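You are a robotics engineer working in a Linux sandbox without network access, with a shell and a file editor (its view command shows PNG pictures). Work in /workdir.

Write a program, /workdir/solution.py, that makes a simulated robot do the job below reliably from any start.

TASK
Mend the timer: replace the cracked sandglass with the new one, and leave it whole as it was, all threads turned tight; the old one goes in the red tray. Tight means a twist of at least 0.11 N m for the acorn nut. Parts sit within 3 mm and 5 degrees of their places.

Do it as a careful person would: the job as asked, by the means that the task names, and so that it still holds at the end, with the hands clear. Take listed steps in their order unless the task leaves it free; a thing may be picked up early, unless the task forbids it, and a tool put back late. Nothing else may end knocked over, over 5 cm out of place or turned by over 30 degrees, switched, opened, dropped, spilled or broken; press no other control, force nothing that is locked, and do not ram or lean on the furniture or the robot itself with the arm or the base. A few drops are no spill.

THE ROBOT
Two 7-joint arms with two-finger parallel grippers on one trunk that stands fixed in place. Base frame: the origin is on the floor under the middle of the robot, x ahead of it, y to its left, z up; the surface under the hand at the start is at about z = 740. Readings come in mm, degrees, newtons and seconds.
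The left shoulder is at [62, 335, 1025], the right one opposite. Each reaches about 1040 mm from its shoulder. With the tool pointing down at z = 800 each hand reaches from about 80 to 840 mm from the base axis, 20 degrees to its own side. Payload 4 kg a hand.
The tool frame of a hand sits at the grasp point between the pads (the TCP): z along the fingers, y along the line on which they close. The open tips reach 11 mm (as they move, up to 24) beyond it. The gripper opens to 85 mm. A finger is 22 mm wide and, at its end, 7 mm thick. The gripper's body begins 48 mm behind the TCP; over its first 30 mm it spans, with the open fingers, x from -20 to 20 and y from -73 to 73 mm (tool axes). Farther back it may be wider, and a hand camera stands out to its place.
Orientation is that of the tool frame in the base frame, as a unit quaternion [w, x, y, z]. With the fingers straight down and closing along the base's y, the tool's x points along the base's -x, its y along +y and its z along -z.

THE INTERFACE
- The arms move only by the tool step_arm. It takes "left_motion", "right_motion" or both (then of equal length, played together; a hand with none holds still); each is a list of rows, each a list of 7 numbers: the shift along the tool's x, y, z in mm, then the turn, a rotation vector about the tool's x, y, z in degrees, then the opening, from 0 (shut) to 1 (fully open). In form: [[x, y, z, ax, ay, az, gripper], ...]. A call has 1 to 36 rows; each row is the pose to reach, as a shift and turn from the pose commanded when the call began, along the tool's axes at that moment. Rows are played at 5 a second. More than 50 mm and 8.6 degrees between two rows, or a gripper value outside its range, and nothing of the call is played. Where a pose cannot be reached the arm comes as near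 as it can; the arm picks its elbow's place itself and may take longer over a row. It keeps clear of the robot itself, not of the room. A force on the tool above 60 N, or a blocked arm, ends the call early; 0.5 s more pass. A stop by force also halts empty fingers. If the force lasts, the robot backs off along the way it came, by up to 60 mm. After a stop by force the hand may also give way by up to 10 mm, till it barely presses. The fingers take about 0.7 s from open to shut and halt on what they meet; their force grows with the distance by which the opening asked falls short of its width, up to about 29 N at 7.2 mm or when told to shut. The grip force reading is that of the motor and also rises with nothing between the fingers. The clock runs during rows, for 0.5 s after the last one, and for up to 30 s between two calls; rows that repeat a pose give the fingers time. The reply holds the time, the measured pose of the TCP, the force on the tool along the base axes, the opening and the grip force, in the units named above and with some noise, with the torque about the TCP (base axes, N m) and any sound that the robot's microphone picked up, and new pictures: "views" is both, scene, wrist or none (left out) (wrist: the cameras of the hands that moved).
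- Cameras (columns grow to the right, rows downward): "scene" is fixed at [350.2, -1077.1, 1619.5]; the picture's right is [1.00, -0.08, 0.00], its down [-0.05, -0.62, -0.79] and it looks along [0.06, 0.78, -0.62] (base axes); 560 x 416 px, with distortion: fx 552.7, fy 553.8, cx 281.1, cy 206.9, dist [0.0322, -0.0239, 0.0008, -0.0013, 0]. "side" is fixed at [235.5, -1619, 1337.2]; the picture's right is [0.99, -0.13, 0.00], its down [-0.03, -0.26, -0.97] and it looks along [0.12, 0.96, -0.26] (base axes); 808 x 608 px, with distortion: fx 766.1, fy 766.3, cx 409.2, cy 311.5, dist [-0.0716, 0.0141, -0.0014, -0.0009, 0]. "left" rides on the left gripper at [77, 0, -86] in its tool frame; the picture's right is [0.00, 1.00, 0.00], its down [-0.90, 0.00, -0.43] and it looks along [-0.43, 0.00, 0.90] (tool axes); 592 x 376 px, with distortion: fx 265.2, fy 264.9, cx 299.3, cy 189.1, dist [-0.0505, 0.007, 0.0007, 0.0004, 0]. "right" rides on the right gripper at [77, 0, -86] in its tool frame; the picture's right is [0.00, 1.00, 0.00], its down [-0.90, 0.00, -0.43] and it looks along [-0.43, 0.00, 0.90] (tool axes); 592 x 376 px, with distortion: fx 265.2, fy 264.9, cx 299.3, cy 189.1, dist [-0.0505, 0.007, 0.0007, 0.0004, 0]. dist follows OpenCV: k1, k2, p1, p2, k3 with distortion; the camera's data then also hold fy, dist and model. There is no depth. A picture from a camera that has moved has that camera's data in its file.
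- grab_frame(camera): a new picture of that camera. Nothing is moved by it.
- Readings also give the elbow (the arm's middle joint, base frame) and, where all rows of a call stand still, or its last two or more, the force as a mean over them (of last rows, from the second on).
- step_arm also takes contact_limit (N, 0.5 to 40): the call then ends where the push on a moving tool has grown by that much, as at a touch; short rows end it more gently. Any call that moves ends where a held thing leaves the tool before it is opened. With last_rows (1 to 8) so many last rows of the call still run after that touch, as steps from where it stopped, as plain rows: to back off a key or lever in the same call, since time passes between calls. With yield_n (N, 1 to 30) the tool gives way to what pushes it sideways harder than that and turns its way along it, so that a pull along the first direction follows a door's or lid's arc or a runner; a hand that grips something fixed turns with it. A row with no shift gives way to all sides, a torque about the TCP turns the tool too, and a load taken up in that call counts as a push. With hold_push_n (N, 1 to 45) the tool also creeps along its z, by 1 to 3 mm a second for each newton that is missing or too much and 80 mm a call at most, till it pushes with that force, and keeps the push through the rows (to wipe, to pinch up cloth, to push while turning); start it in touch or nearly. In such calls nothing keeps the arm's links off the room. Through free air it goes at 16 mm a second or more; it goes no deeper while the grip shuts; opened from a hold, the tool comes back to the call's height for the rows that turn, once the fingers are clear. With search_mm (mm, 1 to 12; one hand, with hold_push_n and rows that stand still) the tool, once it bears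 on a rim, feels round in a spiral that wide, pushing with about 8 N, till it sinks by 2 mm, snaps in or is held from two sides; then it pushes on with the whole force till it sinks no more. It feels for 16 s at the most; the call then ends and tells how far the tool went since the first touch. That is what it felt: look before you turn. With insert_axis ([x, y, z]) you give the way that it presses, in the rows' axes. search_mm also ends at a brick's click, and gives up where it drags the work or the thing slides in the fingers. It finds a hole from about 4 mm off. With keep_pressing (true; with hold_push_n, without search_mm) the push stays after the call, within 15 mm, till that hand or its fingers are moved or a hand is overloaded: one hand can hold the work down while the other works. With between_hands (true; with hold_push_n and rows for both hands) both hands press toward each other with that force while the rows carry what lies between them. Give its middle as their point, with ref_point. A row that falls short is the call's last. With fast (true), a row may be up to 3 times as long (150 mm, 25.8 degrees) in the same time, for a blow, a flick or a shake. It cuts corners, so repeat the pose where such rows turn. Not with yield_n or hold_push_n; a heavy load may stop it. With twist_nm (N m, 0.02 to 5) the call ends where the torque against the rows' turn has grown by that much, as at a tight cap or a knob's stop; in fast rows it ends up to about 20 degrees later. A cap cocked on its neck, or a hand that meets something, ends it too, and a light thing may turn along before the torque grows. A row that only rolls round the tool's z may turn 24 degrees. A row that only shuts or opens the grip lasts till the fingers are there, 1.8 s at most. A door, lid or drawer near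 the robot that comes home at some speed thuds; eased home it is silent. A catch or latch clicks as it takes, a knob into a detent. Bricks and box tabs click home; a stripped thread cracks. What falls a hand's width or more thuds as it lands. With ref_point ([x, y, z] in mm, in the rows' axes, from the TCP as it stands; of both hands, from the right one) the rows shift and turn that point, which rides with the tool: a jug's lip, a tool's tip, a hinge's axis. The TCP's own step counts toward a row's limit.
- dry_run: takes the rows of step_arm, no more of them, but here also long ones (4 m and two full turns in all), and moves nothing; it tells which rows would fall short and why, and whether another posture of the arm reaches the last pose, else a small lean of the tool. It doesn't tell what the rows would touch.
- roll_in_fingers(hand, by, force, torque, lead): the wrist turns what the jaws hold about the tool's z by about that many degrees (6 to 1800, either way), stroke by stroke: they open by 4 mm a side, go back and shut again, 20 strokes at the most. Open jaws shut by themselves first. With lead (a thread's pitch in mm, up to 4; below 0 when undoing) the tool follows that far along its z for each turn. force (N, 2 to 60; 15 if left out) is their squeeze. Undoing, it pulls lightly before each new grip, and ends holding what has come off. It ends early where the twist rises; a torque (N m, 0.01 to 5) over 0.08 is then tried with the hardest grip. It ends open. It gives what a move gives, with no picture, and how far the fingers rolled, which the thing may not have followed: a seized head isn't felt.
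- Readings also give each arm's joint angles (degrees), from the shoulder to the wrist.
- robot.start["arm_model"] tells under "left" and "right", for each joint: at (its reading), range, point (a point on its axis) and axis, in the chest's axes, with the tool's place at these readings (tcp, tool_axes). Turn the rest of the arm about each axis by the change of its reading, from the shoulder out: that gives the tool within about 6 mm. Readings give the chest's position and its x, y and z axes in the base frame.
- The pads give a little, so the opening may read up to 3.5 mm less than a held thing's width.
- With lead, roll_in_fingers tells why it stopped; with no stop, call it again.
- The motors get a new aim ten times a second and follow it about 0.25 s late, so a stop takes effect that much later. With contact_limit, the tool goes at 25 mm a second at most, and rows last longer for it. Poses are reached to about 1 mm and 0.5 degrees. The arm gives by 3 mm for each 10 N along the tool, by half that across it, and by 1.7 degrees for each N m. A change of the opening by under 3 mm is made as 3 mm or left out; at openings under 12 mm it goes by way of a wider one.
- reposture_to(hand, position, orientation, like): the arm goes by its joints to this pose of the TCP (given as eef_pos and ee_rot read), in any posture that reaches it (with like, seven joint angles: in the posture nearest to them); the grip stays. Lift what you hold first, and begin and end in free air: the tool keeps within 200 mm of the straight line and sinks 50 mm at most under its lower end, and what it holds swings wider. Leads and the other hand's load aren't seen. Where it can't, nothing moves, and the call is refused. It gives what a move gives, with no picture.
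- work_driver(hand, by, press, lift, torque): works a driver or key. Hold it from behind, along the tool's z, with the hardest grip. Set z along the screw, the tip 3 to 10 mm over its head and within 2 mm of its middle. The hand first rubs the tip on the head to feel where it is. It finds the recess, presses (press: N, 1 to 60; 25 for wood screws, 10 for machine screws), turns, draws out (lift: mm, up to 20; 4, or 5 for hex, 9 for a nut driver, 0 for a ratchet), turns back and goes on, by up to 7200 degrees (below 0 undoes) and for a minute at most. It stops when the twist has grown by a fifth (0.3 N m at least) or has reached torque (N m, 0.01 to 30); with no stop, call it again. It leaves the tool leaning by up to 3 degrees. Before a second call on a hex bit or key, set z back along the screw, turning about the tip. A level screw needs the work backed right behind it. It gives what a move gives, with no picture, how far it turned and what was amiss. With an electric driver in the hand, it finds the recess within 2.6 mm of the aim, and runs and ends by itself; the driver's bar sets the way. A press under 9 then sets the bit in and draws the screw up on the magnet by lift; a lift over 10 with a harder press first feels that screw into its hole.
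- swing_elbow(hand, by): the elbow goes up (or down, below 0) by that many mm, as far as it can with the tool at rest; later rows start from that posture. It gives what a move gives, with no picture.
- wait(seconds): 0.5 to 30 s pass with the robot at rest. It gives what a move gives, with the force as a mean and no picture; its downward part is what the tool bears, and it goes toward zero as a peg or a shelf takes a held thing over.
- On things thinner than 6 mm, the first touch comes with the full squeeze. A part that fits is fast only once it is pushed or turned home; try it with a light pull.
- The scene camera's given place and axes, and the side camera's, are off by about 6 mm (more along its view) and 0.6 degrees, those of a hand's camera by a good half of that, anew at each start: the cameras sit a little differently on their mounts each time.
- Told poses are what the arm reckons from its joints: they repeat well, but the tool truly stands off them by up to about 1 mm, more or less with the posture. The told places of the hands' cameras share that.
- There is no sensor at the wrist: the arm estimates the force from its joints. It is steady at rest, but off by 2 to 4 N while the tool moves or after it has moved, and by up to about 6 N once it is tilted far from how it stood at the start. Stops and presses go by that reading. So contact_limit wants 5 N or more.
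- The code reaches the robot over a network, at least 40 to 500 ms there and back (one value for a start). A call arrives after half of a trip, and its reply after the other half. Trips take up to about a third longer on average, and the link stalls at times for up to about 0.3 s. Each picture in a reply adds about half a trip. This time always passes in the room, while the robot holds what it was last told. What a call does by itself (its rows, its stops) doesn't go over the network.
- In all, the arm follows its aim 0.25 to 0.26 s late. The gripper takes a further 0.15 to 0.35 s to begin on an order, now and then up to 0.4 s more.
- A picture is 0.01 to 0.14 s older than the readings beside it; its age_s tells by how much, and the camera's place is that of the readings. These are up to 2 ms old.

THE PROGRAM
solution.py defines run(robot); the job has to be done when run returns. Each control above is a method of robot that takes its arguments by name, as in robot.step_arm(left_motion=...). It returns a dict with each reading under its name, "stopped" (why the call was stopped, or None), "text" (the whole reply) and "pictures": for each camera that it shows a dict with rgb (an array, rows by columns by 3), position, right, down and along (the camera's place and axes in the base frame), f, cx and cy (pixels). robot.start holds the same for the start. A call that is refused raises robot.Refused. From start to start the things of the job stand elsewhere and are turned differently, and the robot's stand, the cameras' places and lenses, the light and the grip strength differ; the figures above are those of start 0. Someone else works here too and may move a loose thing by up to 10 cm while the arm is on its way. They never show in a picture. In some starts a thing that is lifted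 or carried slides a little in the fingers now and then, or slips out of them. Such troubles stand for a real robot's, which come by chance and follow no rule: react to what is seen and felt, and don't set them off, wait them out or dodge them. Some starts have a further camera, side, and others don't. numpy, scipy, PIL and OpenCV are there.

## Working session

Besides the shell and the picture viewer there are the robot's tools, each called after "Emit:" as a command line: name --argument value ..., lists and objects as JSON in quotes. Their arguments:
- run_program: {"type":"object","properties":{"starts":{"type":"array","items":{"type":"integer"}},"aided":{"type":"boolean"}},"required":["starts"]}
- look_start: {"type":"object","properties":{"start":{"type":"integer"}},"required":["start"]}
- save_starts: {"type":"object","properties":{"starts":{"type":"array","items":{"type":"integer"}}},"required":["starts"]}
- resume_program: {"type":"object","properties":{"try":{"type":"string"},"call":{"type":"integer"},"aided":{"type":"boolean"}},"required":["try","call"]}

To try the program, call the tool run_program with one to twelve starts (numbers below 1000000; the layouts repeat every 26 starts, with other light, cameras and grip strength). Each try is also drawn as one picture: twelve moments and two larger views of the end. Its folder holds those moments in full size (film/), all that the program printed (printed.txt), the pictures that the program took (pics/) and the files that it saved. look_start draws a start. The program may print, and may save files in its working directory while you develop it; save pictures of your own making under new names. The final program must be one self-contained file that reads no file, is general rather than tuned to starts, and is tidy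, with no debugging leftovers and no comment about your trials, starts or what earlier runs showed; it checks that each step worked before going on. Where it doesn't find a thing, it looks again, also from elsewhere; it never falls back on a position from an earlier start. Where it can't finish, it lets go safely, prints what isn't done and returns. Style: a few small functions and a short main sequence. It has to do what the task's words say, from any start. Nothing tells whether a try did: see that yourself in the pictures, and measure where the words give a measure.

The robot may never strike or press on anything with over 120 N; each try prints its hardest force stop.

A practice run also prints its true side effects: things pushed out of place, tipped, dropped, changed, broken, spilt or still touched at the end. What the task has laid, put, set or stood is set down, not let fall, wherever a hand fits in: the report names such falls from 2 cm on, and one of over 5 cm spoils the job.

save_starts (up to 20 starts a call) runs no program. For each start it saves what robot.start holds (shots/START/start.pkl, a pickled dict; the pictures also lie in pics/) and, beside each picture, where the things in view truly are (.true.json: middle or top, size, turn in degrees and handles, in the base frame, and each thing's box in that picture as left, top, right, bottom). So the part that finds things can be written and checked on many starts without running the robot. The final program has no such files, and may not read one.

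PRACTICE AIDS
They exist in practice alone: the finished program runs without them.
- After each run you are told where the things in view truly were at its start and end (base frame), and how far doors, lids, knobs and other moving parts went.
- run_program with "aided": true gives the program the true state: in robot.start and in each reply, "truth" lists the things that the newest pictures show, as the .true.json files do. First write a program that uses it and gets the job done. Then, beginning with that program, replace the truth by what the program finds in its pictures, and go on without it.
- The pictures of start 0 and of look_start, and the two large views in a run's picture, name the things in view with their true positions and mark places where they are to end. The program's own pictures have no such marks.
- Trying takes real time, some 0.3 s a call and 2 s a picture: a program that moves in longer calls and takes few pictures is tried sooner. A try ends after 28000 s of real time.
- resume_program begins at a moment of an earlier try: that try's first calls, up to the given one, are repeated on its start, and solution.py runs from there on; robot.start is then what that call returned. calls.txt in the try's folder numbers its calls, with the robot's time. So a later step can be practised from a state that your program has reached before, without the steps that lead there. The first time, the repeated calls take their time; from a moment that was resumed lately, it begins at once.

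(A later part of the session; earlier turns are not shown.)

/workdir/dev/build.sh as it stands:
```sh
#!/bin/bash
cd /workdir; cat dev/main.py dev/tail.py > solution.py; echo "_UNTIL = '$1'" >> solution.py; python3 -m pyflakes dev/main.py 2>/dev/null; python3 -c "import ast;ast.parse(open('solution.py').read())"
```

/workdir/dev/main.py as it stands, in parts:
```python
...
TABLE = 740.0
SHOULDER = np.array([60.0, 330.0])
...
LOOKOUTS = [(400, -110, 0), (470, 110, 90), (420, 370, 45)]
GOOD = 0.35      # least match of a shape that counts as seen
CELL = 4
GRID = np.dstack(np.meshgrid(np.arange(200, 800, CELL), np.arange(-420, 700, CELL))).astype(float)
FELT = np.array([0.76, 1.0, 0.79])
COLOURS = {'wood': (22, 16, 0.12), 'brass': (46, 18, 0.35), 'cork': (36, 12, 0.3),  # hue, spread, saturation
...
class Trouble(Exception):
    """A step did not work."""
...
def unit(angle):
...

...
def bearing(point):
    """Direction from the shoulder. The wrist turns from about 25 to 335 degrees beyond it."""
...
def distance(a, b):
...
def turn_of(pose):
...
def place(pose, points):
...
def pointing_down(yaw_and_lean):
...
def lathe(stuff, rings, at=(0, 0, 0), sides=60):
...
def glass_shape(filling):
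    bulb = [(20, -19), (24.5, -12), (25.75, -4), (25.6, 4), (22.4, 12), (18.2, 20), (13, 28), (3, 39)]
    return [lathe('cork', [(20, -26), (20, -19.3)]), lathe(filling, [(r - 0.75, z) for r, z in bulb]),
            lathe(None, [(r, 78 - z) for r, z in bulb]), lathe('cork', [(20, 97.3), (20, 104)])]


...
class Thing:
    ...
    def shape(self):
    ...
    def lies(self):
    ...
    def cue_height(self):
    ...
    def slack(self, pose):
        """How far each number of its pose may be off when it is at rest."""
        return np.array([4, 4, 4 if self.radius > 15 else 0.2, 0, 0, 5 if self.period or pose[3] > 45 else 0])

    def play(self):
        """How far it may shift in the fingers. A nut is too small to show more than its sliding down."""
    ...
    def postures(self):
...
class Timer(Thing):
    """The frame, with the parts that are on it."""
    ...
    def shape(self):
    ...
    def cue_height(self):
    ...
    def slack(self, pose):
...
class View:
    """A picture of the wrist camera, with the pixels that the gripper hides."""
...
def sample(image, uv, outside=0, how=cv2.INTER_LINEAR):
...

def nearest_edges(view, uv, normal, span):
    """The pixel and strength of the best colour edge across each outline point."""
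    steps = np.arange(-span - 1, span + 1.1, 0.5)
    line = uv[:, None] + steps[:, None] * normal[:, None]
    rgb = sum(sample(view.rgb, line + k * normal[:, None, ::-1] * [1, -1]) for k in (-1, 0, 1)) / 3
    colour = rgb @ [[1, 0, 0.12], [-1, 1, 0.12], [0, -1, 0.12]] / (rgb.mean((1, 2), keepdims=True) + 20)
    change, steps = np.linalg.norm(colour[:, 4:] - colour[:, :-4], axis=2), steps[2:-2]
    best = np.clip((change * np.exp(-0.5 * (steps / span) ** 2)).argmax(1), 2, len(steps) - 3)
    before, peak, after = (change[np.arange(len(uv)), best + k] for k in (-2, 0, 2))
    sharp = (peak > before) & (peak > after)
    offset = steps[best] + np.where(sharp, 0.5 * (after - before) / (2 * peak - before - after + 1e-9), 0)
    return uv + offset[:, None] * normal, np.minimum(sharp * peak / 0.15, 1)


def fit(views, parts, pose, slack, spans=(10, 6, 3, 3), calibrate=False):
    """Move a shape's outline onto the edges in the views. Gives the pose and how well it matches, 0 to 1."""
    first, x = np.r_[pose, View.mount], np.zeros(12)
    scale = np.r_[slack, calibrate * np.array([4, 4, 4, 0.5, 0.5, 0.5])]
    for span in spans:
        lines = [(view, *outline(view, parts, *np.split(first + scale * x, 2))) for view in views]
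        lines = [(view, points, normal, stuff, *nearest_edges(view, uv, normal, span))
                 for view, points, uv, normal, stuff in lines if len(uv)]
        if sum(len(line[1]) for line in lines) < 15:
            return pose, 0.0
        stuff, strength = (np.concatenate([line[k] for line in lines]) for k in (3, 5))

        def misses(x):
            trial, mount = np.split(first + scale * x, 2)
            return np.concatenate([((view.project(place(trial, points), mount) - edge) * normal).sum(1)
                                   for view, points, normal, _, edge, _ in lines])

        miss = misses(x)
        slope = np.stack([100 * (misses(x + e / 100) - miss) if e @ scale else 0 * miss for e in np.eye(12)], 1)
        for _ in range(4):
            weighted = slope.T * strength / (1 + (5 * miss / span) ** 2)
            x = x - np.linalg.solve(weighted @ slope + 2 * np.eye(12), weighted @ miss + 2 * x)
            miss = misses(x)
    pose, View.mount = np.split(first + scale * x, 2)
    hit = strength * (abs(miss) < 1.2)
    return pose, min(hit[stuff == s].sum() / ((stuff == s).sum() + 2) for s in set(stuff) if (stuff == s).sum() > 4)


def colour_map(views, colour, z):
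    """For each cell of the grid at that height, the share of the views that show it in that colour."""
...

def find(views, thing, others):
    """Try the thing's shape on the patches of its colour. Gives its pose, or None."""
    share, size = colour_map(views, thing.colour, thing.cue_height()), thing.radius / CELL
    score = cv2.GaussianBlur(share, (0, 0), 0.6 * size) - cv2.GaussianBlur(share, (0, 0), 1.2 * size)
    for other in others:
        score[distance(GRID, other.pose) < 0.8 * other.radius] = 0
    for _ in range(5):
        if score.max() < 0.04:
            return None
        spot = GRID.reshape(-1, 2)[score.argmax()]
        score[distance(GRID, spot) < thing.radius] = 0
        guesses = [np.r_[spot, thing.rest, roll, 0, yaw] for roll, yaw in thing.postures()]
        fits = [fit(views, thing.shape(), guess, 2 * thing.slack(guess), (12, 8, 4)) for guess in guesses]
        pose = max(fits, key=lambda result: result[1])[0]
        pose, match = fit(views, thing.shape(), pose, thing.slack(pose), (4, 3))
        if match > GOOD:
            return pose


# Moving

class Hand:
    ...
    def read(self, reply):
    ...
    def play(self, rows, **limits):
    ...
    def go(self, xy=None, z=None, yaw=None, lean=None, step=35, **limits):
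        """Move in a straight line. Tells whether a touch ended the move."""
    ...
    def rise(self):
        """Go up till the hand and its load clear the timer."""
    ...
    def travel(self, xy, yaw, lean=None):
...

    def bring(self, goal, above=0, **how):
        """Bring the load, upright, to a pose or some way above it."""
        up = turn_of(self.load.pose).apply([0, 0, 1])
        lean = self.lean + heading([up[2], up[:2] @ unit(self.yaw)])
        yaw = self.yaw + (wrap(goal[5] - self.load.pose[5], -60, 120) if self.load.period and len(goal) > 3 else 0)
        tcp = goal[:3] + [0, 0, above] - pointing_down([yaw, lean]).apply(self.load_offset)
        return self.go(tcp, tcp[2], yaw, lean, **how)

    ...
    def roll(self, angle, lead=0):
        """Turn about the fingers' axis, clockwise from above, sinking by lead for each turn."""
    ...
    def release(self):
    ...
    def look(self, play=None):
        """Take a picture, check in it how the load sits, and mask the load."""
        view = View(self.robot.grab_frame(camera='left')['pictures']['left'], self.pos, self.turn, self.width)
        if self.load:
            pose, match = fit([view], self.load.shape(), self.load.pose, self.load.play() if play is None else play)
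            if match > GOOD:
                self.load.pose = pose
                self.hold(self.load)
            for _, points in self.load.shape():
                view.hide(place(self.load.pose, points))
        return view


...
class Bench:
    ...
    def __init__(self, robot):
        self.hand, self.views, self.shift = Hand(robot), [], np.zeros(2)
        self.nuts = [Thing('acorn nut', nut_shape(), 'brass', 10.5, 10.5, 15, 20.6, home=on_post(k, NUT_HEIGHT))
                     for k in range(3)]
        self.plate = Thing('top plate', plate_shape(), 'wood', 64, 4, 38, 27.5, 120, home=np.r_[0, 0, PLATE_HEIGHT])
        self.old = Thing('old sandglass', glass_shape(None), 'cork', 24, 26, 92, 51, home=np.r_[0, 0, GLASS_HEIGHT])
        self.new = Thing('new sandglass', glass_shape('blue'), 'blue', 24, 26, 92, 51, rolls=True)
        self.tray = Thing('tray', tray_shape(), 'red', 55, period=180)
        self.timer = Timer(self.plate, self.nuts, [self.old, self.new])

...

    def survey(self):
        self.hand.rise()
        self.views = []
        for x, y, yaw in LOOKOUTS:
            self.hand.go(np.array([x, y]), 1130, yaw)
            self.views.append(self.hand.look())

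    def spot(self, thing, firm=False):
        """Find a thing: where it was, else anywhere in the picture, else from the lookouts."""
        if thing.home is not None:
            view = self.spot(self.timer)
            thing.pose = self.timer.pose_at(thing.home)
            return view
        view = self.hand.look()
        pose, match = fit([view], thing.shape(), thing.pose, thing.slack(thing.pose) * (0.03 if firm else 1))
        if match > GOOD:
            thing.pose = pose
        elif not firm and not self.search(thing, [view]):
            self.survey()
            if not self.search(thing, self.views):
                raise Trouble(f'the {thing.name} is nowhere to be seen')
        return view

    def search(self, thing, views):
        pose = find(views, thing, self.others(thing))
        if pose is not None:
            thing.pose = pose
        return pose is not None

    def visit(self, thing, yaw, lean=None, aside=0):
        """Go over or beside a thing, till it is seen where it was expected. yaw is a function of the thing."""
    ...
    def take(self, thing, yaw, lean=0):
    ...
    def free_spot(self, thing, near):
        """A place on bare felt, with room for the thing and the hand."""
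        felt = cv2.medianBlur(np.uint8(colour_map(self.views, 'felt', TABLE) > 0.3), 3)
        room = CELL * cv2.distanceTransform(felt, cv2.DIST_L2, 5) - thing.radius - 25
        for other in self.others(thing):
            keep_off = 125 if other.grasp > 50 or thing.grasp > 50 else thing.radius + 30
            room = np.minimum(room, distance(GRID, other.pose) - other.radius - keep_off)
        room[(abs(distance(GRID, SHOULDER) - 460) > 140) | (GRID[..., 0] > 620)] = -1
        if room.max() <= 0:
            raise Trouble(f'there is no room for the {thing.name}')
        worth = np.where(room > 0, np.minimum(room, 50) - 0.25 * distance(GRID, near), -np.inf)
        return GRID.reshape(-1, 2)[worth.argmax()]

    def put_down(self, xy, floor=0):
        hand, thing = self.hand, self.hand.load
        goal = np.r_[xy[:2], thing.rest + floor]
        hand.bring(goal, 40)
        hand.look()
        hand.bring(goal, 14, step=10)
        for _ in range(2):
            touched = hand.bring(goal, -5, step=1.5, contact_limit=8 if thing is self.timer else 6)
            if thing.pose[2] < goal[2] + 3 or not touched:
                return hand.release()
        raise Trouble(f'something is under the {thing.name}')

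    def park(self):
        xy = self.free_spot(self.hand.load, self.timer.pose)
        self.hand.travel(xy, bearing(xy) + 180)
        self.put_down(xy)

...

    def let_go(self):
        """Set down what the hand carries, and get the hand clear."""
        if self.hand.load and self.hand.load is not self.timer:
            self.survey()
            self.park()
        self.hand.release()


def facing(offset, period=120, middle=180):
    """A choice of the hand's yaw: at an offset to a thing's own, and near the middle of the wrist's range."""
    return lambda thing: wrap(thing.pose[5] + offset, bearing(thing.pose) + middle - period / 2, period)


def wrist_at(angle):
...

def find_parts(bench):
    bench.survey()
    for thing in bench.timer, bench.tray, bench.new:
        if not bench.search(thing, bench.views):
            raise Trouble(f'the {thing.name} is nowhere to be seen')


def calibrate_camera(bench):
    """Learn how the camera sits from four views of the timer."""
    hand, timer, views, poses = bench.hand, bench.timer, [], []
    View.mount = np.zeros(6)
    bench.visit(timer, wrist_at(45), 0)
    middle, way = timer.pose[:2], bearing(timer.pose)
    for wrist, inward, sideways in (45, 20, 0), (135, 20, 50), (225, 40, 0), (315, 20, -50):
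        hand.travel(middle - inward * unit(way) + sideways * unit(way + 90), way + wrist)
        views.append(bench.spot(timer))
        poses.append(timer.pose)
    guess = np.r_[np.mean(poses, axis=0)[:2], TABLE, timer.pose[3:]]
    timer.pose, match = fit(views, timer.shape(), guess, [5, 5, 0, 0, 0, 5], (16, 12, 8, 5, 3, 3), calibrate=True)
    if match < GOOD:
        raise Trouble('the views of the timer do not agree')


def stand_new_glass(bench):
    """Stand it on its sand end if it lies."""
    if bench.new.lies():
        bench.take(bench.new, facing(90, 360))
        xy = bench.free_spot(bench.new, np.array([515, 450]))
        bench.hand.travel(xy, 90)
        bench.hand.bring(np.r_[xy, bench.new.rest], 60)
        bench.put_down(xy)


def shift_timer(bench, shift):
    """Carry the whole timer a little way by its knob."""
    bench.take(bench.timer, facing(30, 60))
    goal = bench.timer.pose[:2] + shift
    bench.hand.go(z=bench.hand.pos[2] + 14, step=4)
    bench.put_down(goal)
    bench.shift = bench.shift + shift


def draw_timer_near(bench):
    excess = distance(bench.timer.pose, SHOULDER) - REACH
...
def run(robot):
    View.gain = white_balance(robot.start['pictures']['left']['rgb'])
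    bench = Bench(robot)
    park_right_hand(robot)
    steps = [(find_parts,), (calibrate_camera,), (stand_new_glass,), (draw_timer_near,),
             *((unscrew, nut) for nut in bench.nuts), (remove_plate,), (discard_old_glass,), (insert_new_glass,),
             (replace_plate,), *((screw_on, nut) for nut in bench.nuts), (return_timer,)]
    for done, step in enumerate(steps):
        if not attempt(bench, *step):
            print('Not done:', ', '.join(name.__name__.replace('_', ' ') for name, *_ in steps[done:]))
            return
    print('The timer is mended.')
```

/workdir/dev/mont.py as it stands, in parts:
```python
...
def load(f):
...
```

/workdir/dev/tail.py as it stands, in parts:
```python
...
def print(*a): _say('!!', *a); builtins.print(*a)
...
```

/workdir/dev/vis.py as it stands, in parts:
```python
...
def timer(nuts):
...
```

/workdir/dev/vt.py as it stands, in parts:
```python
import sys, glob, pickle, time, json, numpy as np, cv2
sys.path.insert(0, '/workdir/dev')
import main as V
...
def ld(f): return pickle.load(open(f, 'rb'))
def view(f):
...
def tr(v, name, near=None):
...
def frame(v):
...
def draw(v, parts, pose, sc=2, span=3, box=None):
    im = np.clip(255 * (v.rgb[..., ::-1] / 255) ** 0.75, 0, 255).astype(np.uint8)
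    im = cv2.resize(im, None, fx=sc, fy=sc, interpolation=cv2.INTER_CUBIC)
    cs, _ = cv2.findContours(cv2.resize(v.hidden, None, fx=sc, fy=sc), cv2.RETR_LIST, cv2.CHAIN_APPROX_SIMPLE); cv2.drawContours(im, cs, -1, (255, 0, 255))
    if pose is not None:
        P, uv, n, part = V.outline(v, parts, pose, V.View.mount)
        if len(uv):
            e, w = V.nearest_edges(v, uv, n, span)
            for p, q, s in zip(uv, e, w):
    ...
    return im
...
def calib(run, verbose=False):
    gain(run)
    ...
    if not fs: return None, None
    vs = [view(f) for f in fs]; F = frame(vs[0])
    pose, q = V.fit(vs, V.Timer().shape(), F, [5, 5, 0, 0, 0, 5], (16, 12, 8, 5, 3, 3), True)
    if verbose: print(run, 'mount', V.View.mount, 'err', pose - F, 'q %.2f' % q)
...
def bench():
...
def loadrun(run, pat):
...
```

View /tmp/m.png

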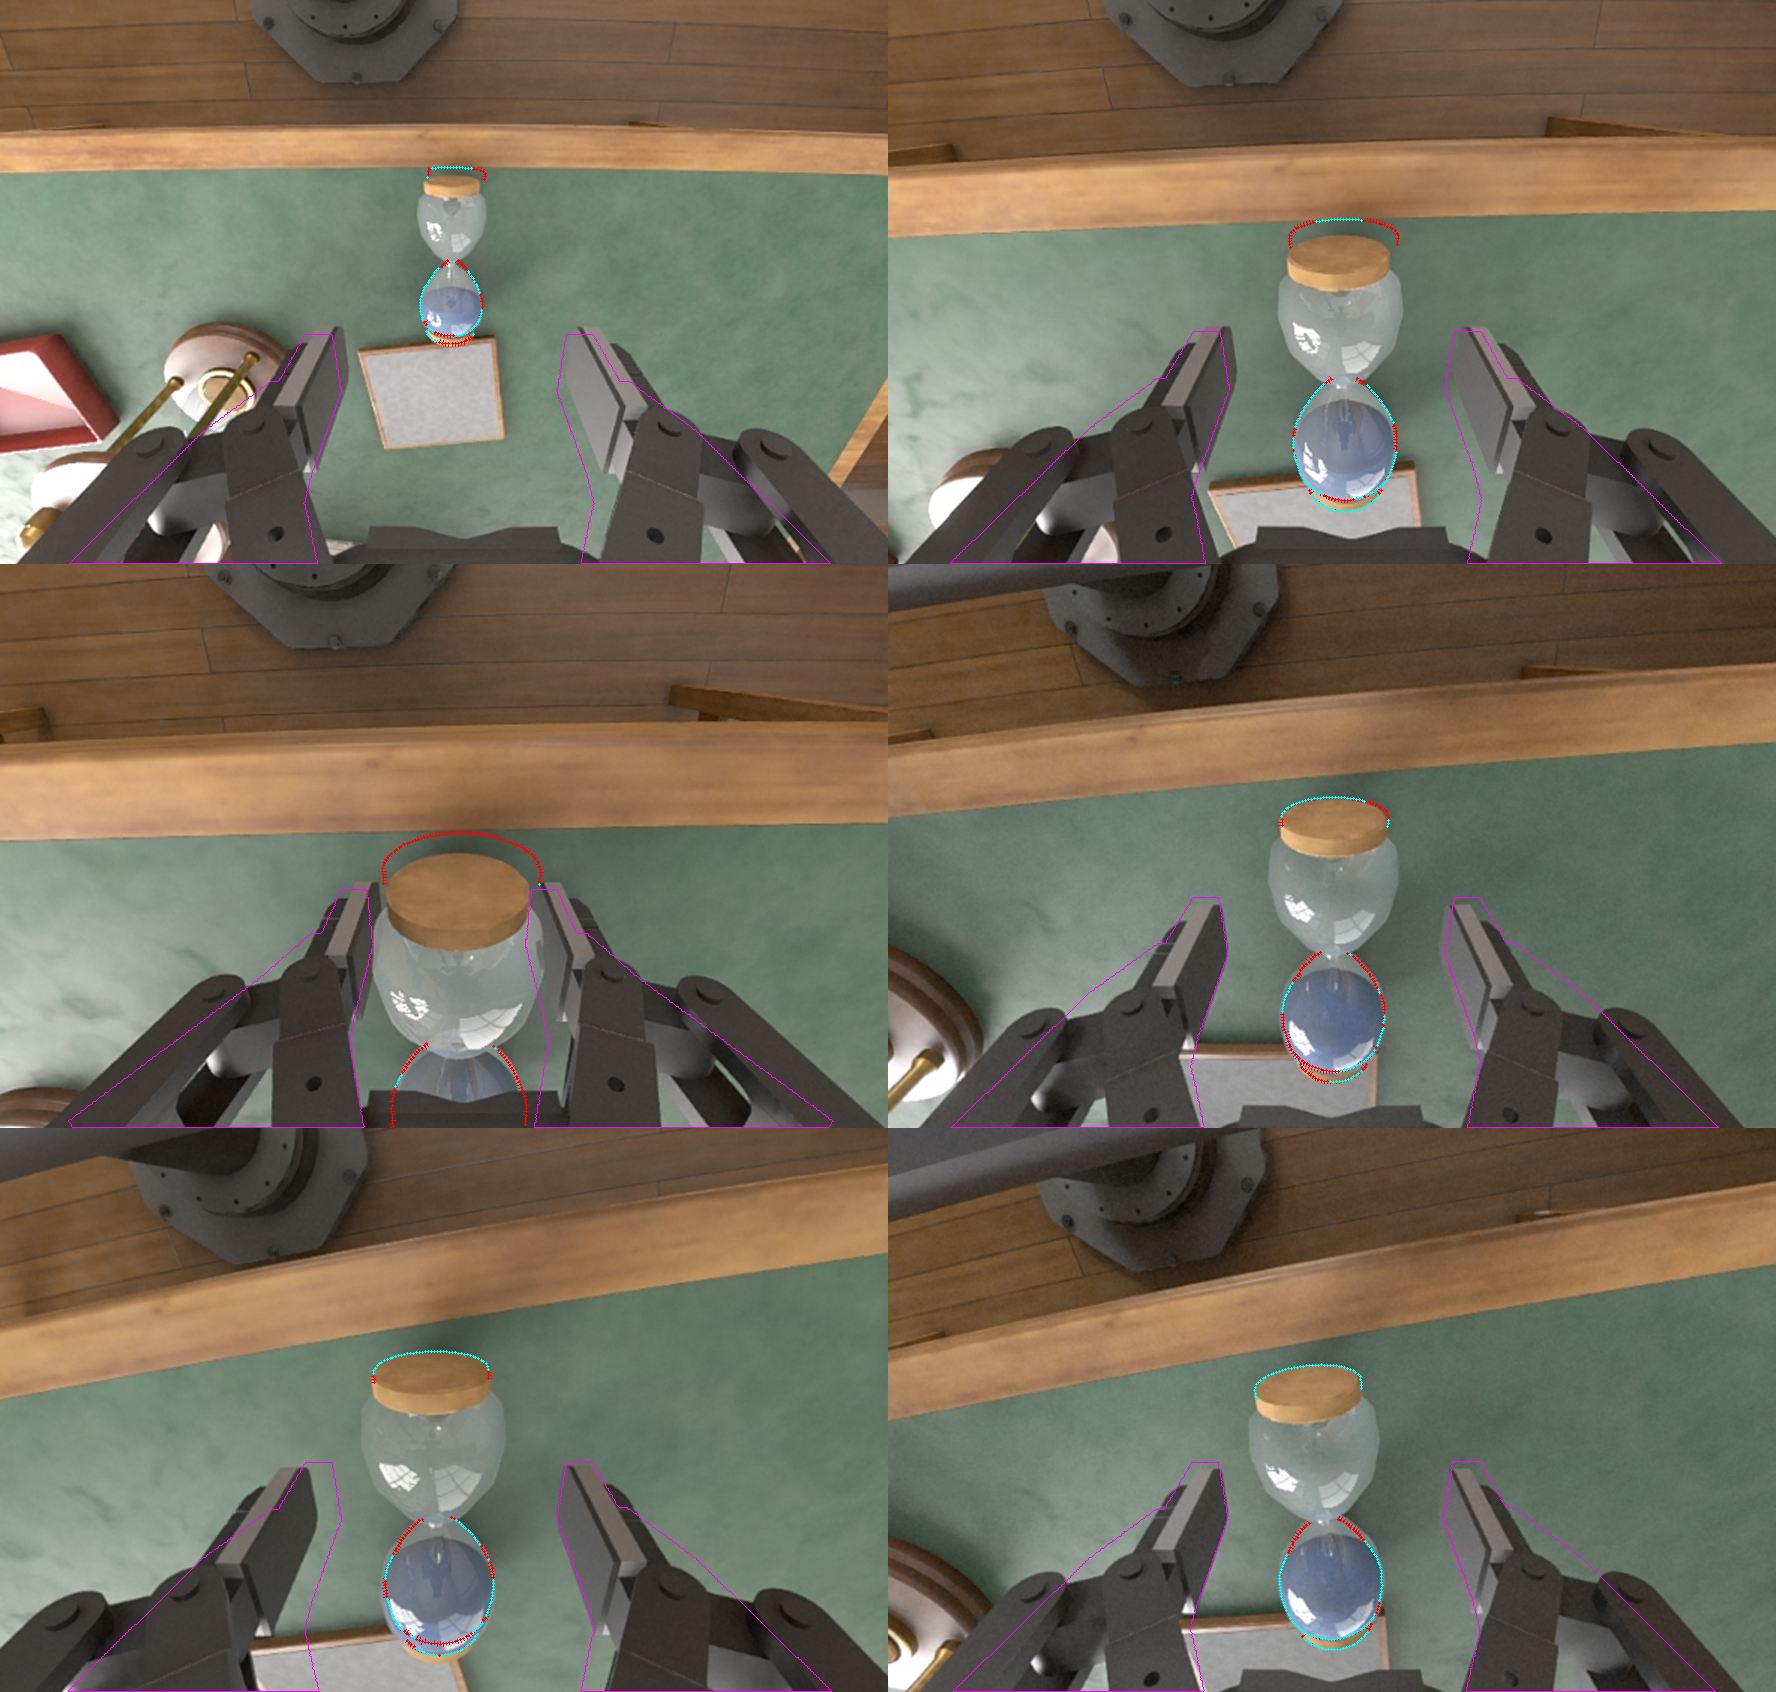

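```bash
cd /workdir; cp dev/main.py dev/main_v1.py; python3 - <<'E'
import re
s=open('dev/main.py').read()
old=s[s.index('def nearest_edges'):s.index('def fit(')]
new='''def nearest_edges(view, uv, normal, stuff, span):
    """The pixel and strength of the best colour edge across each outline point. Only a hole has felt inside."""
    steps = np.arange(-span - 1, span + 1.1, 0.5)
    line = uv[:, None] + steps[:, None] * normal[:, None]
    rgb = sum(sample(view.rgb, line + k * normal[:, None, ::-1] * [1, -1]) for k in (-1, 0, 1)) / 3
    colour = rgb @ [[-1, 0, 0.12], [1, 1, 0.12], [0, -1, 0.12]] / (rgb.mean((1, 2), keepdims=True) + 20)
    green = colour[..., :2].min(2)
    backward = (green[:, :-4] > np.maximum(green[:, 4:], 0.05)) & (stuff != 'hole')[:, None]
    change, steps = np.linalg.norm(colour[:, 4:] - colour[:, :-4], axis=2) * ~backward, steps[2:-2]
    best = np.clip((change * np.exp(-0.5 * (steps / span) ** 2)).argmax(1), 2, len(steps) - 3)
    before, peak, after = (change[np.arange(len(uv)), best + k] for k in (-2, 0, 2))
    sharp = (peak > before) & (peak > after)
    offset = steps[best] + np.where(sharp, 0.5 * (after - before) / (2 * peak - before - after + 1e-9), 0)
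    return uv + offset[:, None] * normal, np.minimum(sharp * peak / 0.15, 1)


'''
s=s.replace(old,new).replace('nearest_edges(view, uv, normal, span))','nearest_edges(view, uv, normal, stuff, span))')
old=s[s.index('def find('):s.index('# Moving')]
new='''def patches(views, thing, others):
    """Places on the table, within reach, that show the thing's colour and no felt under it; the best first."""
    share, felt = colour_map(views, thing.colour, thing.cue_height()), colour_map(views, 'felt', TABLE)
    table, size = np.zeros_like(felt), thing.radius / CELL
    cells = cv2.findNonZero(cv2.medianBlur(np.uint8(felt > 0.4), 5))
    if cells is not None:
        cv2.fillConvexPoly(table, cv2.convexHull(cells), 1)
    score = cv2.GaussianBlur(share, (0, 0), 0.6 * size) - cv2.GaussianBlur(share, (0, 0), 1.2 * size)
    score *= (1 - cv2.GaussianBlur(felt, (0, 0), 0.5 * size)) * table * (distance(GRID, SHOULDER) < 860)
    for other in others:
        score[distance(GRID, other.pose) < 0.8 * other.radius] = 0
    for _ in range(6):
        if score.max() > 0.03:
            spot = GRID.reshape(-1, 2)[score.argmax()]
            score[distance(GRID, spot) < thing.radius] = 0
            yield spot


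def find(views, thing, others):
    """Try the thing's shape on the patches of its colour. Gives its pose, or None."""
    found, best = None, GOOD
    for spot in patches(views, thing, others):
        guesses = [np.r_[spot, thing.rest, roll, 0, yaw] for roll, yaw in thing.postures()]
        fits = [fit(views, thing.shape(), guess, 2 * thing.slack(guess), (12, 8, 4)) for guess in guesses]
        pose = max(fits, key=lambda result: result[1])[0]
        pose, match = fit(views, thing.shape(), pose, thing.slack(pose), (4, 3))
        if match > best:
            found, best = pose, match
        if best > SURE:
            break
    return found


'''
s=s.replace(old,new)
s=s.replace("GOOD = 0.35      # least match of a shape that counts as seen","GOOD, SURE = 0.35, 0.55  # matches of a shape that count as seen, and as beyond doubt")
s=s.replace("""    bulb = [(20, -19), (24.5, -12), (25.75, -4), (25.6, 4), (22.4, 12), (18.2, 20), (13, 28), (3, 39)]
    return [lathe('cork', [(20, -26), (20, -19.3)]), lathe(filling, [(r - 0.75, z) for r, z in bulb]),""","""    bulb = [(20, -19), (24.5, -12), (25.75, -4), (25.6, 4), (22.4, 12), (18.2, 20), (13, 28), (3, 39)]
    return [lathe('cork', [(20, -26), (20, -19.3)]), lathe(filling, [(r - 0.75, z) for r, z in bulb[:SAND]]),""")
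s=s.replace("CELL = 4\n","CELL = 4\nSAND = 8\n")
open('dev/main.py','w').write(s)
t=open('dev/vt.py').read().replace('V.nearest_edges(v, uv, n, span)','V.nearest_edges(v, uv, n, part, span)').replace('V.Timer().shape()','bench().timer.shape()')
open('dev/vt.py','w').write(t)
E
cat > dev/t_find.py <<'E'
import sys; sys.path.insert(0,'/workdir/dev')
from vt import *
for run in sorted(glob.glob('runs/011_*')):
    vs=loadrun(run,'00[123]_*.pkl'); b=bench()
    F=[frame(v) for v in vs if frame(v) is not None][0]
    t0=time.time(); ps=list(V.patches(vs,b.timer,[])); rank=[int(np.linalg.norm(p-F[:2])) for p in ps]
    p=V.find(vs,b.timer,[]); 
    print(run[-7:],rank,None if p is None else (p-F)[:3], '%.1fs'%(time.time()-t0), end=' ')
    if p is None: print(); continue
    b.timer.pose=p
    last=sorted(glob.glob(run+'/*.pkl'))[-1]; V.View.mount=ld(last)['mount']
    G=[tr(v,'new sandglass') for v in vs if tr(v,'new sandglass') is not None][0]
    t0=time.time(); g=V.find(vs,b.new,[b.timer])
    print('| glass',None if g is None else (V.place(g,[0,0,39])-G[:3], g[3], '%.2f'%V.fit(vs,b.new.shape(),g,b.new.slack(g),(3,))[1]),'%.1fs'%(time.time()-t0))
E
python3 dev/t_find.py
```

```text
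start26 [4, 466, 404, 68, 64, 434] [-0.09  4.22 -1.74] 4.3s | glass (array([-2.91,  4.79, -2.08]), np.float64(0.0), '0.58') 0.8s
start30 [4, 200, 65, 136, 511, 281] [-1.51 -5.56  9.01] 4.5s | glass (array([-0.7 ,  3.07,  2.41]), np.float64(90.0), '0.77') 0.8s
start31 [3, 442, 431, 380, 66, 63] [ 2.94 -2.82 -4.48] 4.2s | glass (array([-2.74,  0.05, -1.2 ]), np.float64(90.0), '0.69') 0.8s
start32 [10, 302, 282, 243, 429, 74] [-5.78  1.3  -0.34] 0.8s | glass (array([-0.44,  0.26,  0.03]), np.float64(90.0), '0.85') 0.7s
start33 [1, 65, 65, 63, 63, 279] [-6.03  0.45  0.75] 0.8s | glass (array([-6.45, -0.51,  0.73]), np.float64(0.0), '0.63') 0.7s
start35 [3, 64, 385, 222, 281, 695] [-1.78 -0.91 -1.58] 0.7s | glass (array([-0.53, -1.78, -1.9 ]), np.float64(0.0), '0.77') 0.6s
start39 [7, 184, 62, 620, 280, 402] [ 2.32  4.91 -8.94] 3.9s | glass (array([ 3.05,  5.62, -4.85]), np.float64(0.0), '0.54') 3.1s
start41 [4, 310, 376, 432, 246, 64] [-1.24 -1.04  5.13] 0.8s | glass (array([-1.14, -0.86,  3.91]), np.float64(0.0), '0.69') 0.7s
start42 [12, 66, 172, 362, 500, 338] [2.39 0.01 0.3 ] 0.7s | glass (array([ 2.81, -0.91, -2.07]), np.float64(90.0), '0.75') 0.7s
start44 [2, 208, 391, 66, 654, 144] [3.21 0.51 1.93] 4.2s | glass (array([ 0.14,  0.72, -2.39]), np.float64(90.0), '0.75') 0.7s
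start47 [9, 186, 58, 122, 226, 345] [-0.86  1.79 -5.36] 4.4s | glass (array([-2.43,  1.54, -3.55]), np.float64(90.0), '0.69') 0.8s
start50 [5, 672, 627, 338, 405, 67] [ 1.09  3.33 -7.73] 0.9s | glass (array([-0.38,  3.8 ,  0.08]), np.float64(0.0), '0.65') 0.8s
```

```bash
cd /workdir; ls runs/009_start4/*.pkl | sed 's/.*\///; s/^[0-9]*_//' | sort | uniq -c; cat > dev/t_glass.py <<'E'
import sys; sys.path.insert(0,'/workdir/dev')
from vt import *
rng=np.random.default_rng(0)
cases=[]
for run in sorted(glob.glob('runs/011_*')):
    for v in loadrun(run,'*stand_new*.pkl'):
        if v.d['load'] is None and tr(v,'new sandglass') is not None and v.tcp[2]<1000: cases.append((v,v.d['mount']))
for run in sorted(glob.glob('runs/00[89]_*')):
    if calib(run)[0] is None: continue
    for f in sorted(glob.glob(run+'/*_new*.pkl')):
        v=view(f)
        if tr(v,'new sandglass') is not None: cases.append((v,V.View.mount.copy()))
for sand in (8,5):
    V.SAND=sand; b=bench(); print('SAND',sand)
    for v,m in cases:
        V.View.mount=m; G=tr(v,'new sandglass'); 
        if G[3]>60:
            best=None
            opts=[np.r_[G[:3]-V.turn_of(np.r_[0,0,0,90,0,G[5]+k]).apply([0,0,39]),90,0,G[5]+k] for k in (0,180,90,270)]
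            P=max(opts,key=lambda P:V.fit([v],b.new.shape(),P,np.ones(6)*.5,(3,))[1])
        else: P=np.r_[G[:3]-[0,0,39],0,0,0]
        out=[]
        for k in range(4):
            s=b.new.slack(P); p,q=V.fit([v],b.new.shape(),P+rng.uniform(-1,1,6)*np.r_[4,4,3,0,0,4*(G[3]>60)],s); out.append(np.r_[V.place(p,[0,0,78])-V.place(P,[0,0,78]),q])
        out=np.array(out); print(v.f[5:].ljust(42),int(G[3]),int(v.tcp[2]),out.mean(0),'max',abs(out[:,:3]).max().round(1),'minq %.2f'%out[:,3].min())
E
python3 dev/t_glass.py > /tmp/o.txt; n=$(($(wc -l < /tmp/o.txt)/2)); paste <(head -$n /tmp/o.txt) <(tail -$n /tmp/o.txt | cut -c50-)
```

```text
      4 cal.pkl
      2 empty.pkl
      1 end.pkl
      2 filled.pkl
      2 knobabove.pkl
      1 lying.pkl
      1 lying2.pkl
      1 lyingheld0.pkl
      1 lyingheld1.pkl
      1 lyingheld2.pkl
      2 new.pkl
      1 newabove.pkl
      1 newheld0.pkl
      1 newheld1.pkl
      1 newheld2.pkl
      1 newheld3.pkl
      2 newheld4.pkl
      1 newheld5.pkl
      3 nutabove.pkl
      3 nutheld0.pkl
      3 nutheld1.pkl
      3 nutheld2.pkl
      3 nutheld3.pkl
      3 nutheld4.pkl
      3 nutheld5.pkl
     21 nutin.pkl
      6 nuttable.pkl
      3 nuttable2.pkl
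      1 oldabove.pkl
      1 oldheld0.pkl
      1 oldheld1.pkl
      1 oldheld2.pkl
      1 oldtray.pkl
      3 open.pkl
      2 over.pkl
      1 plateheld0.pkl
      1 plateheld1.pkl
      1 plateheld2.pkl
      1 plateheld3.pkl
      1 plateheld4.pkl
      1 plateheld5.pkl
      2 plateheld6.pkl
      2 plateheld7.pkl
      1 plateside.pkl
      2 platetable.pkl
      4 studs.pkl
SAND 8	
011_start30/013_stand_new_glass.pkl        90 965 [-0.87  0.16 -1.89  0.61] max 2.1 minq 0.60	 [-0.77 -0.01 -2.09  0.7 ] max 2.3 minq 0.69
011_start30/014_stand_new_glass.pkl        90 965 [-0.42  1.61 -0.94  0.72] max 1.6 minq 0.72	 [-0.37  1.59 -0.92  0.67] max 1.6 minq 0.66
011_start30/015_stand_new_glass.pkl        90 813 [ 0.14 -0.39 -3.45  0.49] max 5.1 minq 0.38	 [-0.85 -0.18  0.34  0.7 ] max 0.9 minq 0.70
011_start31/009_stand_new_glass.pkl        90 963 [ 1.77  6.22 -0.02  0.  ] max 9.0 minq 0.00	 [2.77 3.56 1.79 0.  ] max 7.3 minq 0.00
011_start31/033_stand_new_glass.pkl        90 964 [ 0.6  -0.63 -1.34  0.75] max 1.6 minq 0.74	 [ 0.81 -0.56 -1.52  0.65] max 1.7 minq 0.65
011_start31/034_stand_new_glass.pkl        90 814 [ 0.91 -1.3  -0.27  0.72] max 1.3 minq 0.71	 [ 1.78 -1.3  -3.04  0.51] max 6.1 minq 0.32
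011_start31/035_stand_new_glass.pkl        90 964 [-0.32 -2.24 -0.01  0.52] max 2.5 minq 0.51	 [-0.43 -2.91 -0.62  0.4 ] max 3.2 minq 0.39
011_start31/036_stand_new_glass.pkl        90 965 [ 0.76 -1.18 -1.23  0.76] max 1.5 minq 0.75	 [ 0.81 -1.29 -1.12  0.64] max 1.4 minq 0.62
011_start31/037_stand_new_glass.pkl        90 814 [ 1.23 -1.24 -1.63  0.66] max 6.1 minq 0.53	 [ 0.78 -1.09 -0.07  0.7 ] max 1.1 minq 0.70
011_start32/009_stand_new_glass.pkl        90 966 [ 0.06 -0.1  -0.93  0.73] max 1.1 minq 0.73	 [ 0.2  -0.12 -0.92  0.66] max 1.1 minq 0.66
011_start32/010_stand_new_glass.pkl        90 821 [ 1.31  0.03 -3.3   0.53] max 6.5 minq 0.36	 [ 1.32  0.05 -3.28  0.46] max 6.5 minq 0.24
011_start44/009_stand_new_glass.pkl        90 964 [ 2.08  0.38 -0.72  0.7 ] max 2.2 minq 0.69	 [ 2.21  0.43 -0.76  0.62] max 2.3 minq 0.60
011_start44/010_stand_new_glass.pkl        90 813 [ 2.21  0.65 -1.77  0.53] max 6.0 minq 0.30	 [ 1.73  0.72 -0.19  0.61] max 1.8 minq 0.60
008_start0/052_new.pkl                     0 973 [-0.78  0.7  -2.13  0.92] max 2.2 minq 0.92	[-0.79  0.69 -2.11  0.91] max 2.3 minq 0.90
008_start0/053_new.pkl                     0 950 [-1.34 -0.11 -1.57  0.92] max 1.6 minq 0.91	[-1.35 -0.1  -1.6   0.91] max 1.7 minq 0.89
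008_start0/054_newabove.pkl                0 897 [-1.35  0.35 -0.82  0.87] max 1.4 minq 0.86	[-1.35  0.35 -0.82  0.87] max 1.4 minq 0.86
008_start0/055_newheld0.pkl                0 866 [-1.04  0.44 -0.5   0.75] max 1.0 minq 0.75	[-1.04  0.44 -0.5   0.74] max 1.0 minq 0.73
008_start0/056_newheld1.pkl                1 935 [-0.89  0.37 -0.53  0.43] max 1.7 minq 0.24	[-0.95  0.42 -0.82  0.42] max 1.9 minq 0.19
008_start0/057_newheld2.pkl                0 935 [-1.08  0.81 -0.29  0.62] max 1.1 minq 0.61	[-1.11  0.79 -0.31  0.66] max 1.1 minq 0.64
008_start0/058_newheld3.pkl                0 935 [-0.41  0.21 -0.88  0.7 ] max 0.9 minq 0.64	[-0.44  0.18 -0.91  0.72] max 0.9 minq 0.71
008_start0/059_newheld4.pkl                0 895 [-0.08  0.2   0.1   0.74] max 0.2 minq 0.73	[-0.09  0.19  0.08  0.72] max 0.2 minq 0.69
008_start0/060_newheld4.pkl                0 896 [-0.74  0.54 -0.84  0.88] max 0.9 minq 0.87	[-0.73  0.54 -0.83  0.87] max 0.8 minq 0.87
008_start0/061_newheld4.pkl                1 895 [-0.26  0.5  -0.76  0.38] max 0.8 minq 0.37	[-0.29  0.51 -0.78  0.38] max 0.8 minq 0.35
008_start0/062_newheld4.pkl                1 895 [-0.21  0.68 -0.79  0.33] max 0.9 minq 0.28	[-0.23  0.77 -0.81  0.29] max 0.8 minq 0.27
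008_start0/063_newheld5.pkl                0 876 [-0.83 -0.17  0.84  0.63] max 5.4 minq 0.23	[-0.38  0.01 -0.69  0.8 ] max 0.7 minq 0.79
009_start16/057_new.pkl                    0 974 [-0.08  0.64 -1.43  0.93] max 1.7 minq 0.92	[-0.07  0.63 -1.38  0.94] max 1.6 minq 0.92
009_start16/058_new.pkl                    0 950 [-0.24 -0.21 -1.36  0.95] max 1.5 minq 0.95	[-0.29 -0.23 -1.5   0.95] max 1.5 minq 0.95
009_start16/059_newabove.pkl               0 889 [-0.18  0.02 -0.93  0.95] max 0.9 minq 0.95	[-0.18  0.02 -0.93  0.96] max 1.0 minq 0.95
009_start16/060_newheld0.pkl               0 858 [-0.4  -0.7  -0.64  0.94] max 0.7 minq 0.93	[-0.45 -0.72  1.44  0.74] max 7.7 minq 0.20
009_start16/061_newheld1.pkl               1 935 [-0.33 -0.34 -0.47  0.52] max 0.5 minq 0.51	[-0.34 -0.35 -0.49  0.5 ] max 0.5 minq 0.50
009_start16/062_newheld2.pkl               0 936 [-0.36  0.22 -0.61  0.72] max 0.6 minq 0.71	[-0.36  0.21 -0.62  0.71] max 0.6 minq 0.71
009_start16/063_newheld3.pkl               0 935 [-0.82  0.37 -0.44  0.83] max 0.8 minq 0.81	[-0.83  0.36 -0.46  0.82] max 0.8 minq 0.81
009_start16/064_newheld4.pkl               0 896 [-0.18 -0.29  0.46  0.68] max 4.3 minq 0.19	[-0.34 -0.74 -0.83  0.84] max 0.8 minq 0.83
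009_start16/065_newheld4.pkl               1 893 [ 1.01 -1.35 -0.74  0.2 ] max 1.4 minq 0.20	[ 1.   -1.37 -0.77  0.2 ] max 1.4 minq 0.20
009_start16/066_newheld5.pkl               1 876 [-1.56 -0.13 -0.19  0.33] max 1.6 minq 0.32	[-1.56 -0.14 -0.19  0.33] max 1.6 minq 0.32
009_start24/052_new.pkl                    0 975 [-0.28  1.22 -1.45  0.95] max 1.5 minq 0.94	[-0.29  1.19 -1.39  0.94] max 1.7 minq 0.92
009_start24/053_new.pkl                    0 949 [-0.62  0.82 -1.5   0.95] max 1.6 minq 0.95	[-0.61  0.82 -1.5   0.95] max 1.5 minq 0.95
009_start24/054_newabove.pkl               0 897 [-0.48  0.69 -0.76  0.9 ] max 0.8 minq 0.90	[-0.49  0.69 -0.77  0.9 ] max 0.8 minq 0.90
009_start24/055_newheld0.pkl               0 865 [-0.48  0.66 -0.62  0.84] max 0.7 minq 0.84	[-0.49  0.67 -0.63  0.84] max 0.7 minq 0.83
009_start24/056_newheld1.pkl               0 936 [-0.76  0.4   0.51  0.65] max 1.6 minq 0.34	[-1.27  0.64 -0.61  0.88] max 1.3 minq 0.88
009_start24/057_newheld2.pkl               0 935 [-0.4  -0.2  -0.21  0.83] max 0.4 minq 0.82	[-0.4  -0.21 -0.22  0.83] max 0.4 minq 0.83
009_start24/058_newheld3.pkl               0 935 [-0.46  0.3  -0.27  0.87] max 0.5 minq 0.86	[-0.46  0.3  -0.27  0.87] max 0.5 minq 0.86
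009_start24/059_newheld4.pkl               0 895 [-0.89 -0.11 -0.35  0.58] max 0.9 minq 0.58	[-0.88 -0.1  -0.33  0.59] max 0.9 minq 0.59
009_start24/060_newheld4.pkl               3 893 [2.45 1.67 3.79 0.33] max 4.2 minq 0.18	[-4.82 -1.56 -1.82  0.27] max 5.0 minq 0.20
009_start24/061_newheld5.pkl               4 876 [1.26 3.15 0.3  0.21] max 3.7 minq 0.15	[-1.27 -0.03 -1.4   0.27] max 4.2 minq 0.14
009_start4/056_new.pkl                     0 974 [-0.09 -0.19 -1.55  0.95] max 1.7 minq 0.95	[-0.08 -0.22 -1.46  0.95] max 1.6 minq 0.95
009_start4/057_new.pkl                     0 950 [-0.33 -0.95 -0.98  0.93] max 1.1 minq 0.93	[-0.32 -0.95 -0.95  0.92] max 1.0 minq 0.91
009_start4/058_newabove.pkl                0 890 [-0.24 -0.54 -0.68  0.92] max 0.7 minq 0.92	[-0.22 -0.54 -0.66  0.93] max 0.7 minq 0.92
009_start4/059_newheld0.pkl                0 858 [-0.52 -0.21 -0.36  0.88] max 0.5 minq 0.87	[-0.52 -0.21 -0.37  0.87] max 0.5 minq 0.87
009_start4/060_newheld1.pkl                1 935 [-0.41  0.87 -0.41  0.18] max 0.9 minq 0.18	[-0.41  0.87 -0.41  0.18] max 0.9 minq 0.18
009_start4/061_newheld2.pkl                1 935 [-0.97 -0.33 -0.4   0.48] max 1.0 minq 0.46	[-0.96 -0.32 -0.39  0.5 ] max 1.0 minq 0.50
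009_start4/062_newheld3.pkl                1 936 [-1.46 -0.66 -0.73  0.33] max 1.5 minq 0.32	[-1.46 -0.65 -0.72  0.33] max 1.5 minq 0.32
009_start4/063_newheld4.pkl                1 895 [-0.93 -0.45  0.04  0.38] max 0.9 minq 0.36	[-0.92 -0.44  0.05  0.38] max 0.9 minq 0.37
009_start4/064_newheld4.pkl                1 896 [-2.07 -1.18 -1.04  0.25] max 2.1 minq 0.25	[-2.   -1.11 -0.97  0.2 ] max 2.1 minq 0.14
009_start4/065_newheld5.pkl                1 876 [-1.44 -1.43 -0.54  0.14] max 1.5 minq 0.14	[-1.44 -1.43 -0.54  0.15] max 1.4 minq 0.14
```

```bash
cd /workdir; python3 - <<'E'
s=open('dev/main.py').read()
def rep(a,b,n=1):
    global s
    assert s.count(a)>=1,a
    s=s.replace(a,b)
def cut(a,b,new):
    global s
    i=s.index(a); j=s.index(b,i); s=s[:i]+new+s[j:]
rep("bulb[:SAND]","bulb"); rep("CELL = 4\nSAND = 8\n","CELL = 4\n")
rep("""        return np.array([4, 4, 4 if self.radius > 15 else 0.2, 0, 0, 5 if self.period or pose[3] > 45 else 0])""",
"""        lying = pose[3] > 45
        return np.array([4, 4, 0.3 if lying or self.radius < 15 else 4, 0, 0, 5 if lying or self.period else 0])""")
rep('''def fit(views, parts, pose, slack, spans=(10, 6, 3, 3), calibrate=False):
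    """Move a shape's outline onto the edges in the views. Gives the pose and how well it matches, 0 to 1."""''',
'''def fit(views, parts, pose, slack, spans=(10, 6, 3, 3), calibrate=False, strict=True):
    """Move a shape's outline onto the edges in the views. Gives the pose and how well it matches, 0 to 1.

    A strict match is that of the material which matches worst.
    """''')
rep("""    return pose, min(hit[stuff == s].sum() / ((stuff == s).sum() + 2) for s in set(stuff) if (stuff == s).sum() > 4)""",
"""    groups = [hit[stuff == s] for s in set(stuff)] if strict else [hit]
    return pose, min(group.sum() / (len(group) + 2) for group in groups if len(group) > 4)""")
rep("""            pose, match = fit([view], self.load.shape(), self.load.pose, self.load.play() if play is None else play)
""","""            play = self.load.play() if play is None else play
            pose, match = fit([view], self.load.shape(), self.load.pose, play, strict=False)
""")
rep('''    def bring(self, goal''','''    def straighten(self):
        """Go up, and bring the arm back to its plain posture."""
        self.go(z=max(self.rise(), 1060))
        way = bearing(np.array(LOOKOUTS[1]))
        self.read(self.robot.reposture_to(hand='left', position=[*LOOKOUTS[1][:2], 1100],
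                                          orientation=np.roll(pointing_down([way + 180, 0]).as_quat(), 1).tolist(),
                                          like=[-way, 25, 0, 70, 0, 85, 0]))

    def bring(self, goal''')
cut("    def survey(self):","    def spot(",'''    def survey(self):
        """Look the table over, each time from somewhat different places."""
        self.hand.rise()
        aside = 50 * unit(45 * len(self.views)) * bool(self.views)
        for x, y, yaw in LOOKOUTS:
            self.hand.go(np.array([x, y]) + aside, 1130, yaw, 0)
            self.views.append(self.hand.look())

''')
cut("        elif not firm and not self.search(thing, [view]):","    def search(",'''        elif not firm and not self.search(thing, [view]):
            self.seek(thing)
        return view

    def seek(self, thing):
        self.survey()
        if not self.search(thing, self.views[-3:]):
            raise Trouble(f'the {thing.name} is nowhere to be seen')

''')
rep("colour_map(self.views, 'felt', TABLE) > 0.3","colour_map(self.views, 'felt', TABLE) > 0.3")
cut("        for _ in range(2):\n            touched","    def park(",'''        for _ in range(2):
            touched = hand.bring(goal, -5, step=1.5, contact_limit=8 if thing is self.timer else 6)
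            if thing.pose[2] < goal[2] + 3 or not touched:
                break
        if thing.pose[2] > goal[2] + 12:
            raise Trouble(f'something is under the {thing.name}')
        hand.release()

''')
cut("    def let_go(self):","def facing(",'''    def let_go(self):
        """Set down what the hand carries, and get the hand clear."""
        if self.hand.load and self.hand.load is not self.timer:
            self.hand.straighten()
            self.park()
        self.hand.release()
        self.hand.straighten()


''')
cut("def find_parts(bench):","def shift_timer(",'''def calibrate_camera(bench):
    """Find the timer, and learn how the camera sits from four views of it."""
    hand, timer, views = bench.hand, bench.timer, []
    View.mount = np.zeros(6)
    bench.seek(timer)
    bench.visit(timer, wrist_at(45))
    middle, way = timer.pose[:2], bearing(timer.pose)
    timer.pose[2] = TABLE
    for wrist, inward, sideways in (45, 20, 0), (135, 20, 50), (225, 40, 0), (315, 20, -50):
        hand.travel(middle - inward * unit(way) + sideways * unit(way + 90), way + wrist)
        views.append(hand.look())
        View.mount = np.zeros(6)
        timer.pose, match = fit(views, timer.shape(), timer.pose, [5, 5, 0, 0, 0, 5], (20, 16, 12, 8, 5, 3, 3), True)
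    if match < SURE:
        raise Trouble('the views of the timer do not agree')


def find_parts(bench):
    for thing in bench.tray, bench.new:
        if not bench.search(thing, bench.views[-3:]):
            bench.seek(thing)


def stand_new_glass(bench):
    """Stand it on its sand end if it lies."""
    hand = bench.hand
    if bench.new.lies():
        bench.take(bench.new, facing(90, 360))
        xy = bench.free_spot(bench.new, np.array([515, 450]))
        hand.travel(xy, hand.yaw + bearing(xy) - bearing(hand.pos))
        hand.go(yaw=90)
        hand.bring(np.r_[xy, bench.new.rest], 60)
        bench.put_down(xy)


''')
rep("(find_parts,), (calibrate_camera,),","(calibrate_camera,), (find_parts,),")
rep("""            print('Not done:', ', '.join(name.__name__.replace('_', ' ') for name, *_ in steps[done:]))
""","""            left = dict.fromkeys(name.__name__.replace('_', ' ') for name, *_ in steps[done:])
            print('Not done:', ', '.join(left))
""")
open('dev/main.py','w').write(s)
E
cat > dev/t_cal.py <<'E'
import sys; sys.path.insert(0,'/workdir/dev')
from vt import *
for run in sorted(glob.glob('runs/011_*')):
    vs=loadrun(run,'00[5-8]_cal*.pkl')
    if len(vs)<4: continue
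    b=bench(); F=frame(vs[0]); vs=[v for v in vs if v.tcp[2]<1000]
    p,_=V.fit(vs[:1],b.timer.shape(),F,[4,4,4,0,0,5],(16,10,6,3)); p[2]=740; out=[]
    for k in range(1,len(vs)+1):
        V.View.mount=np.zeros(6)
        p,m=V.fit(vs[:k],b.timer.shape(),p,[5,5,0,0,0,5],(20,16,12,8,5,3,3),True); out.append(round(m,2))
    print(run[-7:],np.array(out),V.View.mount,(p-F)[[0,1,5]], ld(sorted(glob.glob(run+'/*.pkl'))[-1])['mount'])
E
python3 dev/t_cal.py
```

```text
start26 [0.79 0.77] [-5.08  0.57 -3.18 -0.12 -0.12  0.03] [-0.02 -1.08 -0.38] [0. 0. 0. 0. 0. 0.]
start30 [0.75 0.69 0.68 0.68] [ 3.44  2.28  9.27 -0.16  0.1   0.46] [ 0.11  0.64 -0.63] [ 3.44  2.29  9.27 -0.16  0.1   0.46]
start31 [0.72 0.76 0.75 0.76] [-0.35 -0.86 -5.44 -0.13  0.61 -0.62] [-0.38 -0.11  0.28] [-0.33 -0.87 -5.45 -0.14  0.6  -0.61]
start32 [0.8  0.74 0.73 0.72] [-2.51  3.16 -2.31 -0.36 -0.17 -0.11] [ 0.43 -0.45  0.02] [-2.51  3.17 -2.31 -0.36 -0.16 -0.12]
start33 [0.82 0.82 0.82 0.8 ] [-2.45  3.42 -0.72 -0.32  0.04  0.04] [-0.41  0.01  0.16] [0. 0. 0. 0. 0. 0.]
start35 [0.73 0.74 0.73 0.74] [-0.48 -0.27 -0.97 -0.43  0.16 -0.3 ] [-0.53 -0.22  0.49] [0. 0. 0. 0. 0. 0.]
start41 [0.79 0.71 0.68 0.69] [-2.76 -1.98  4.37 -0.24  0.19  0.11] [-0.02  0.2   0.24] [0. 0. 0. 0. 0. 0.]
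start44 [0.65 0.6  0.56 0.57] [-1.81 -2.14 -2.73 -0.01  0.67 -0.2 ] [ 1.27 -0.41 -0.27] [-1.82 -2.15 -2.71 -0.01  0.67 -0.21]
start50 [0.6  0.62 0.67 0.69] [-1.2   1.29 -3.66  0.2  -0.3   0.15] [ 0.3  -0.12  0.23] [0. 0. 0. 0. 0. 0.]
```

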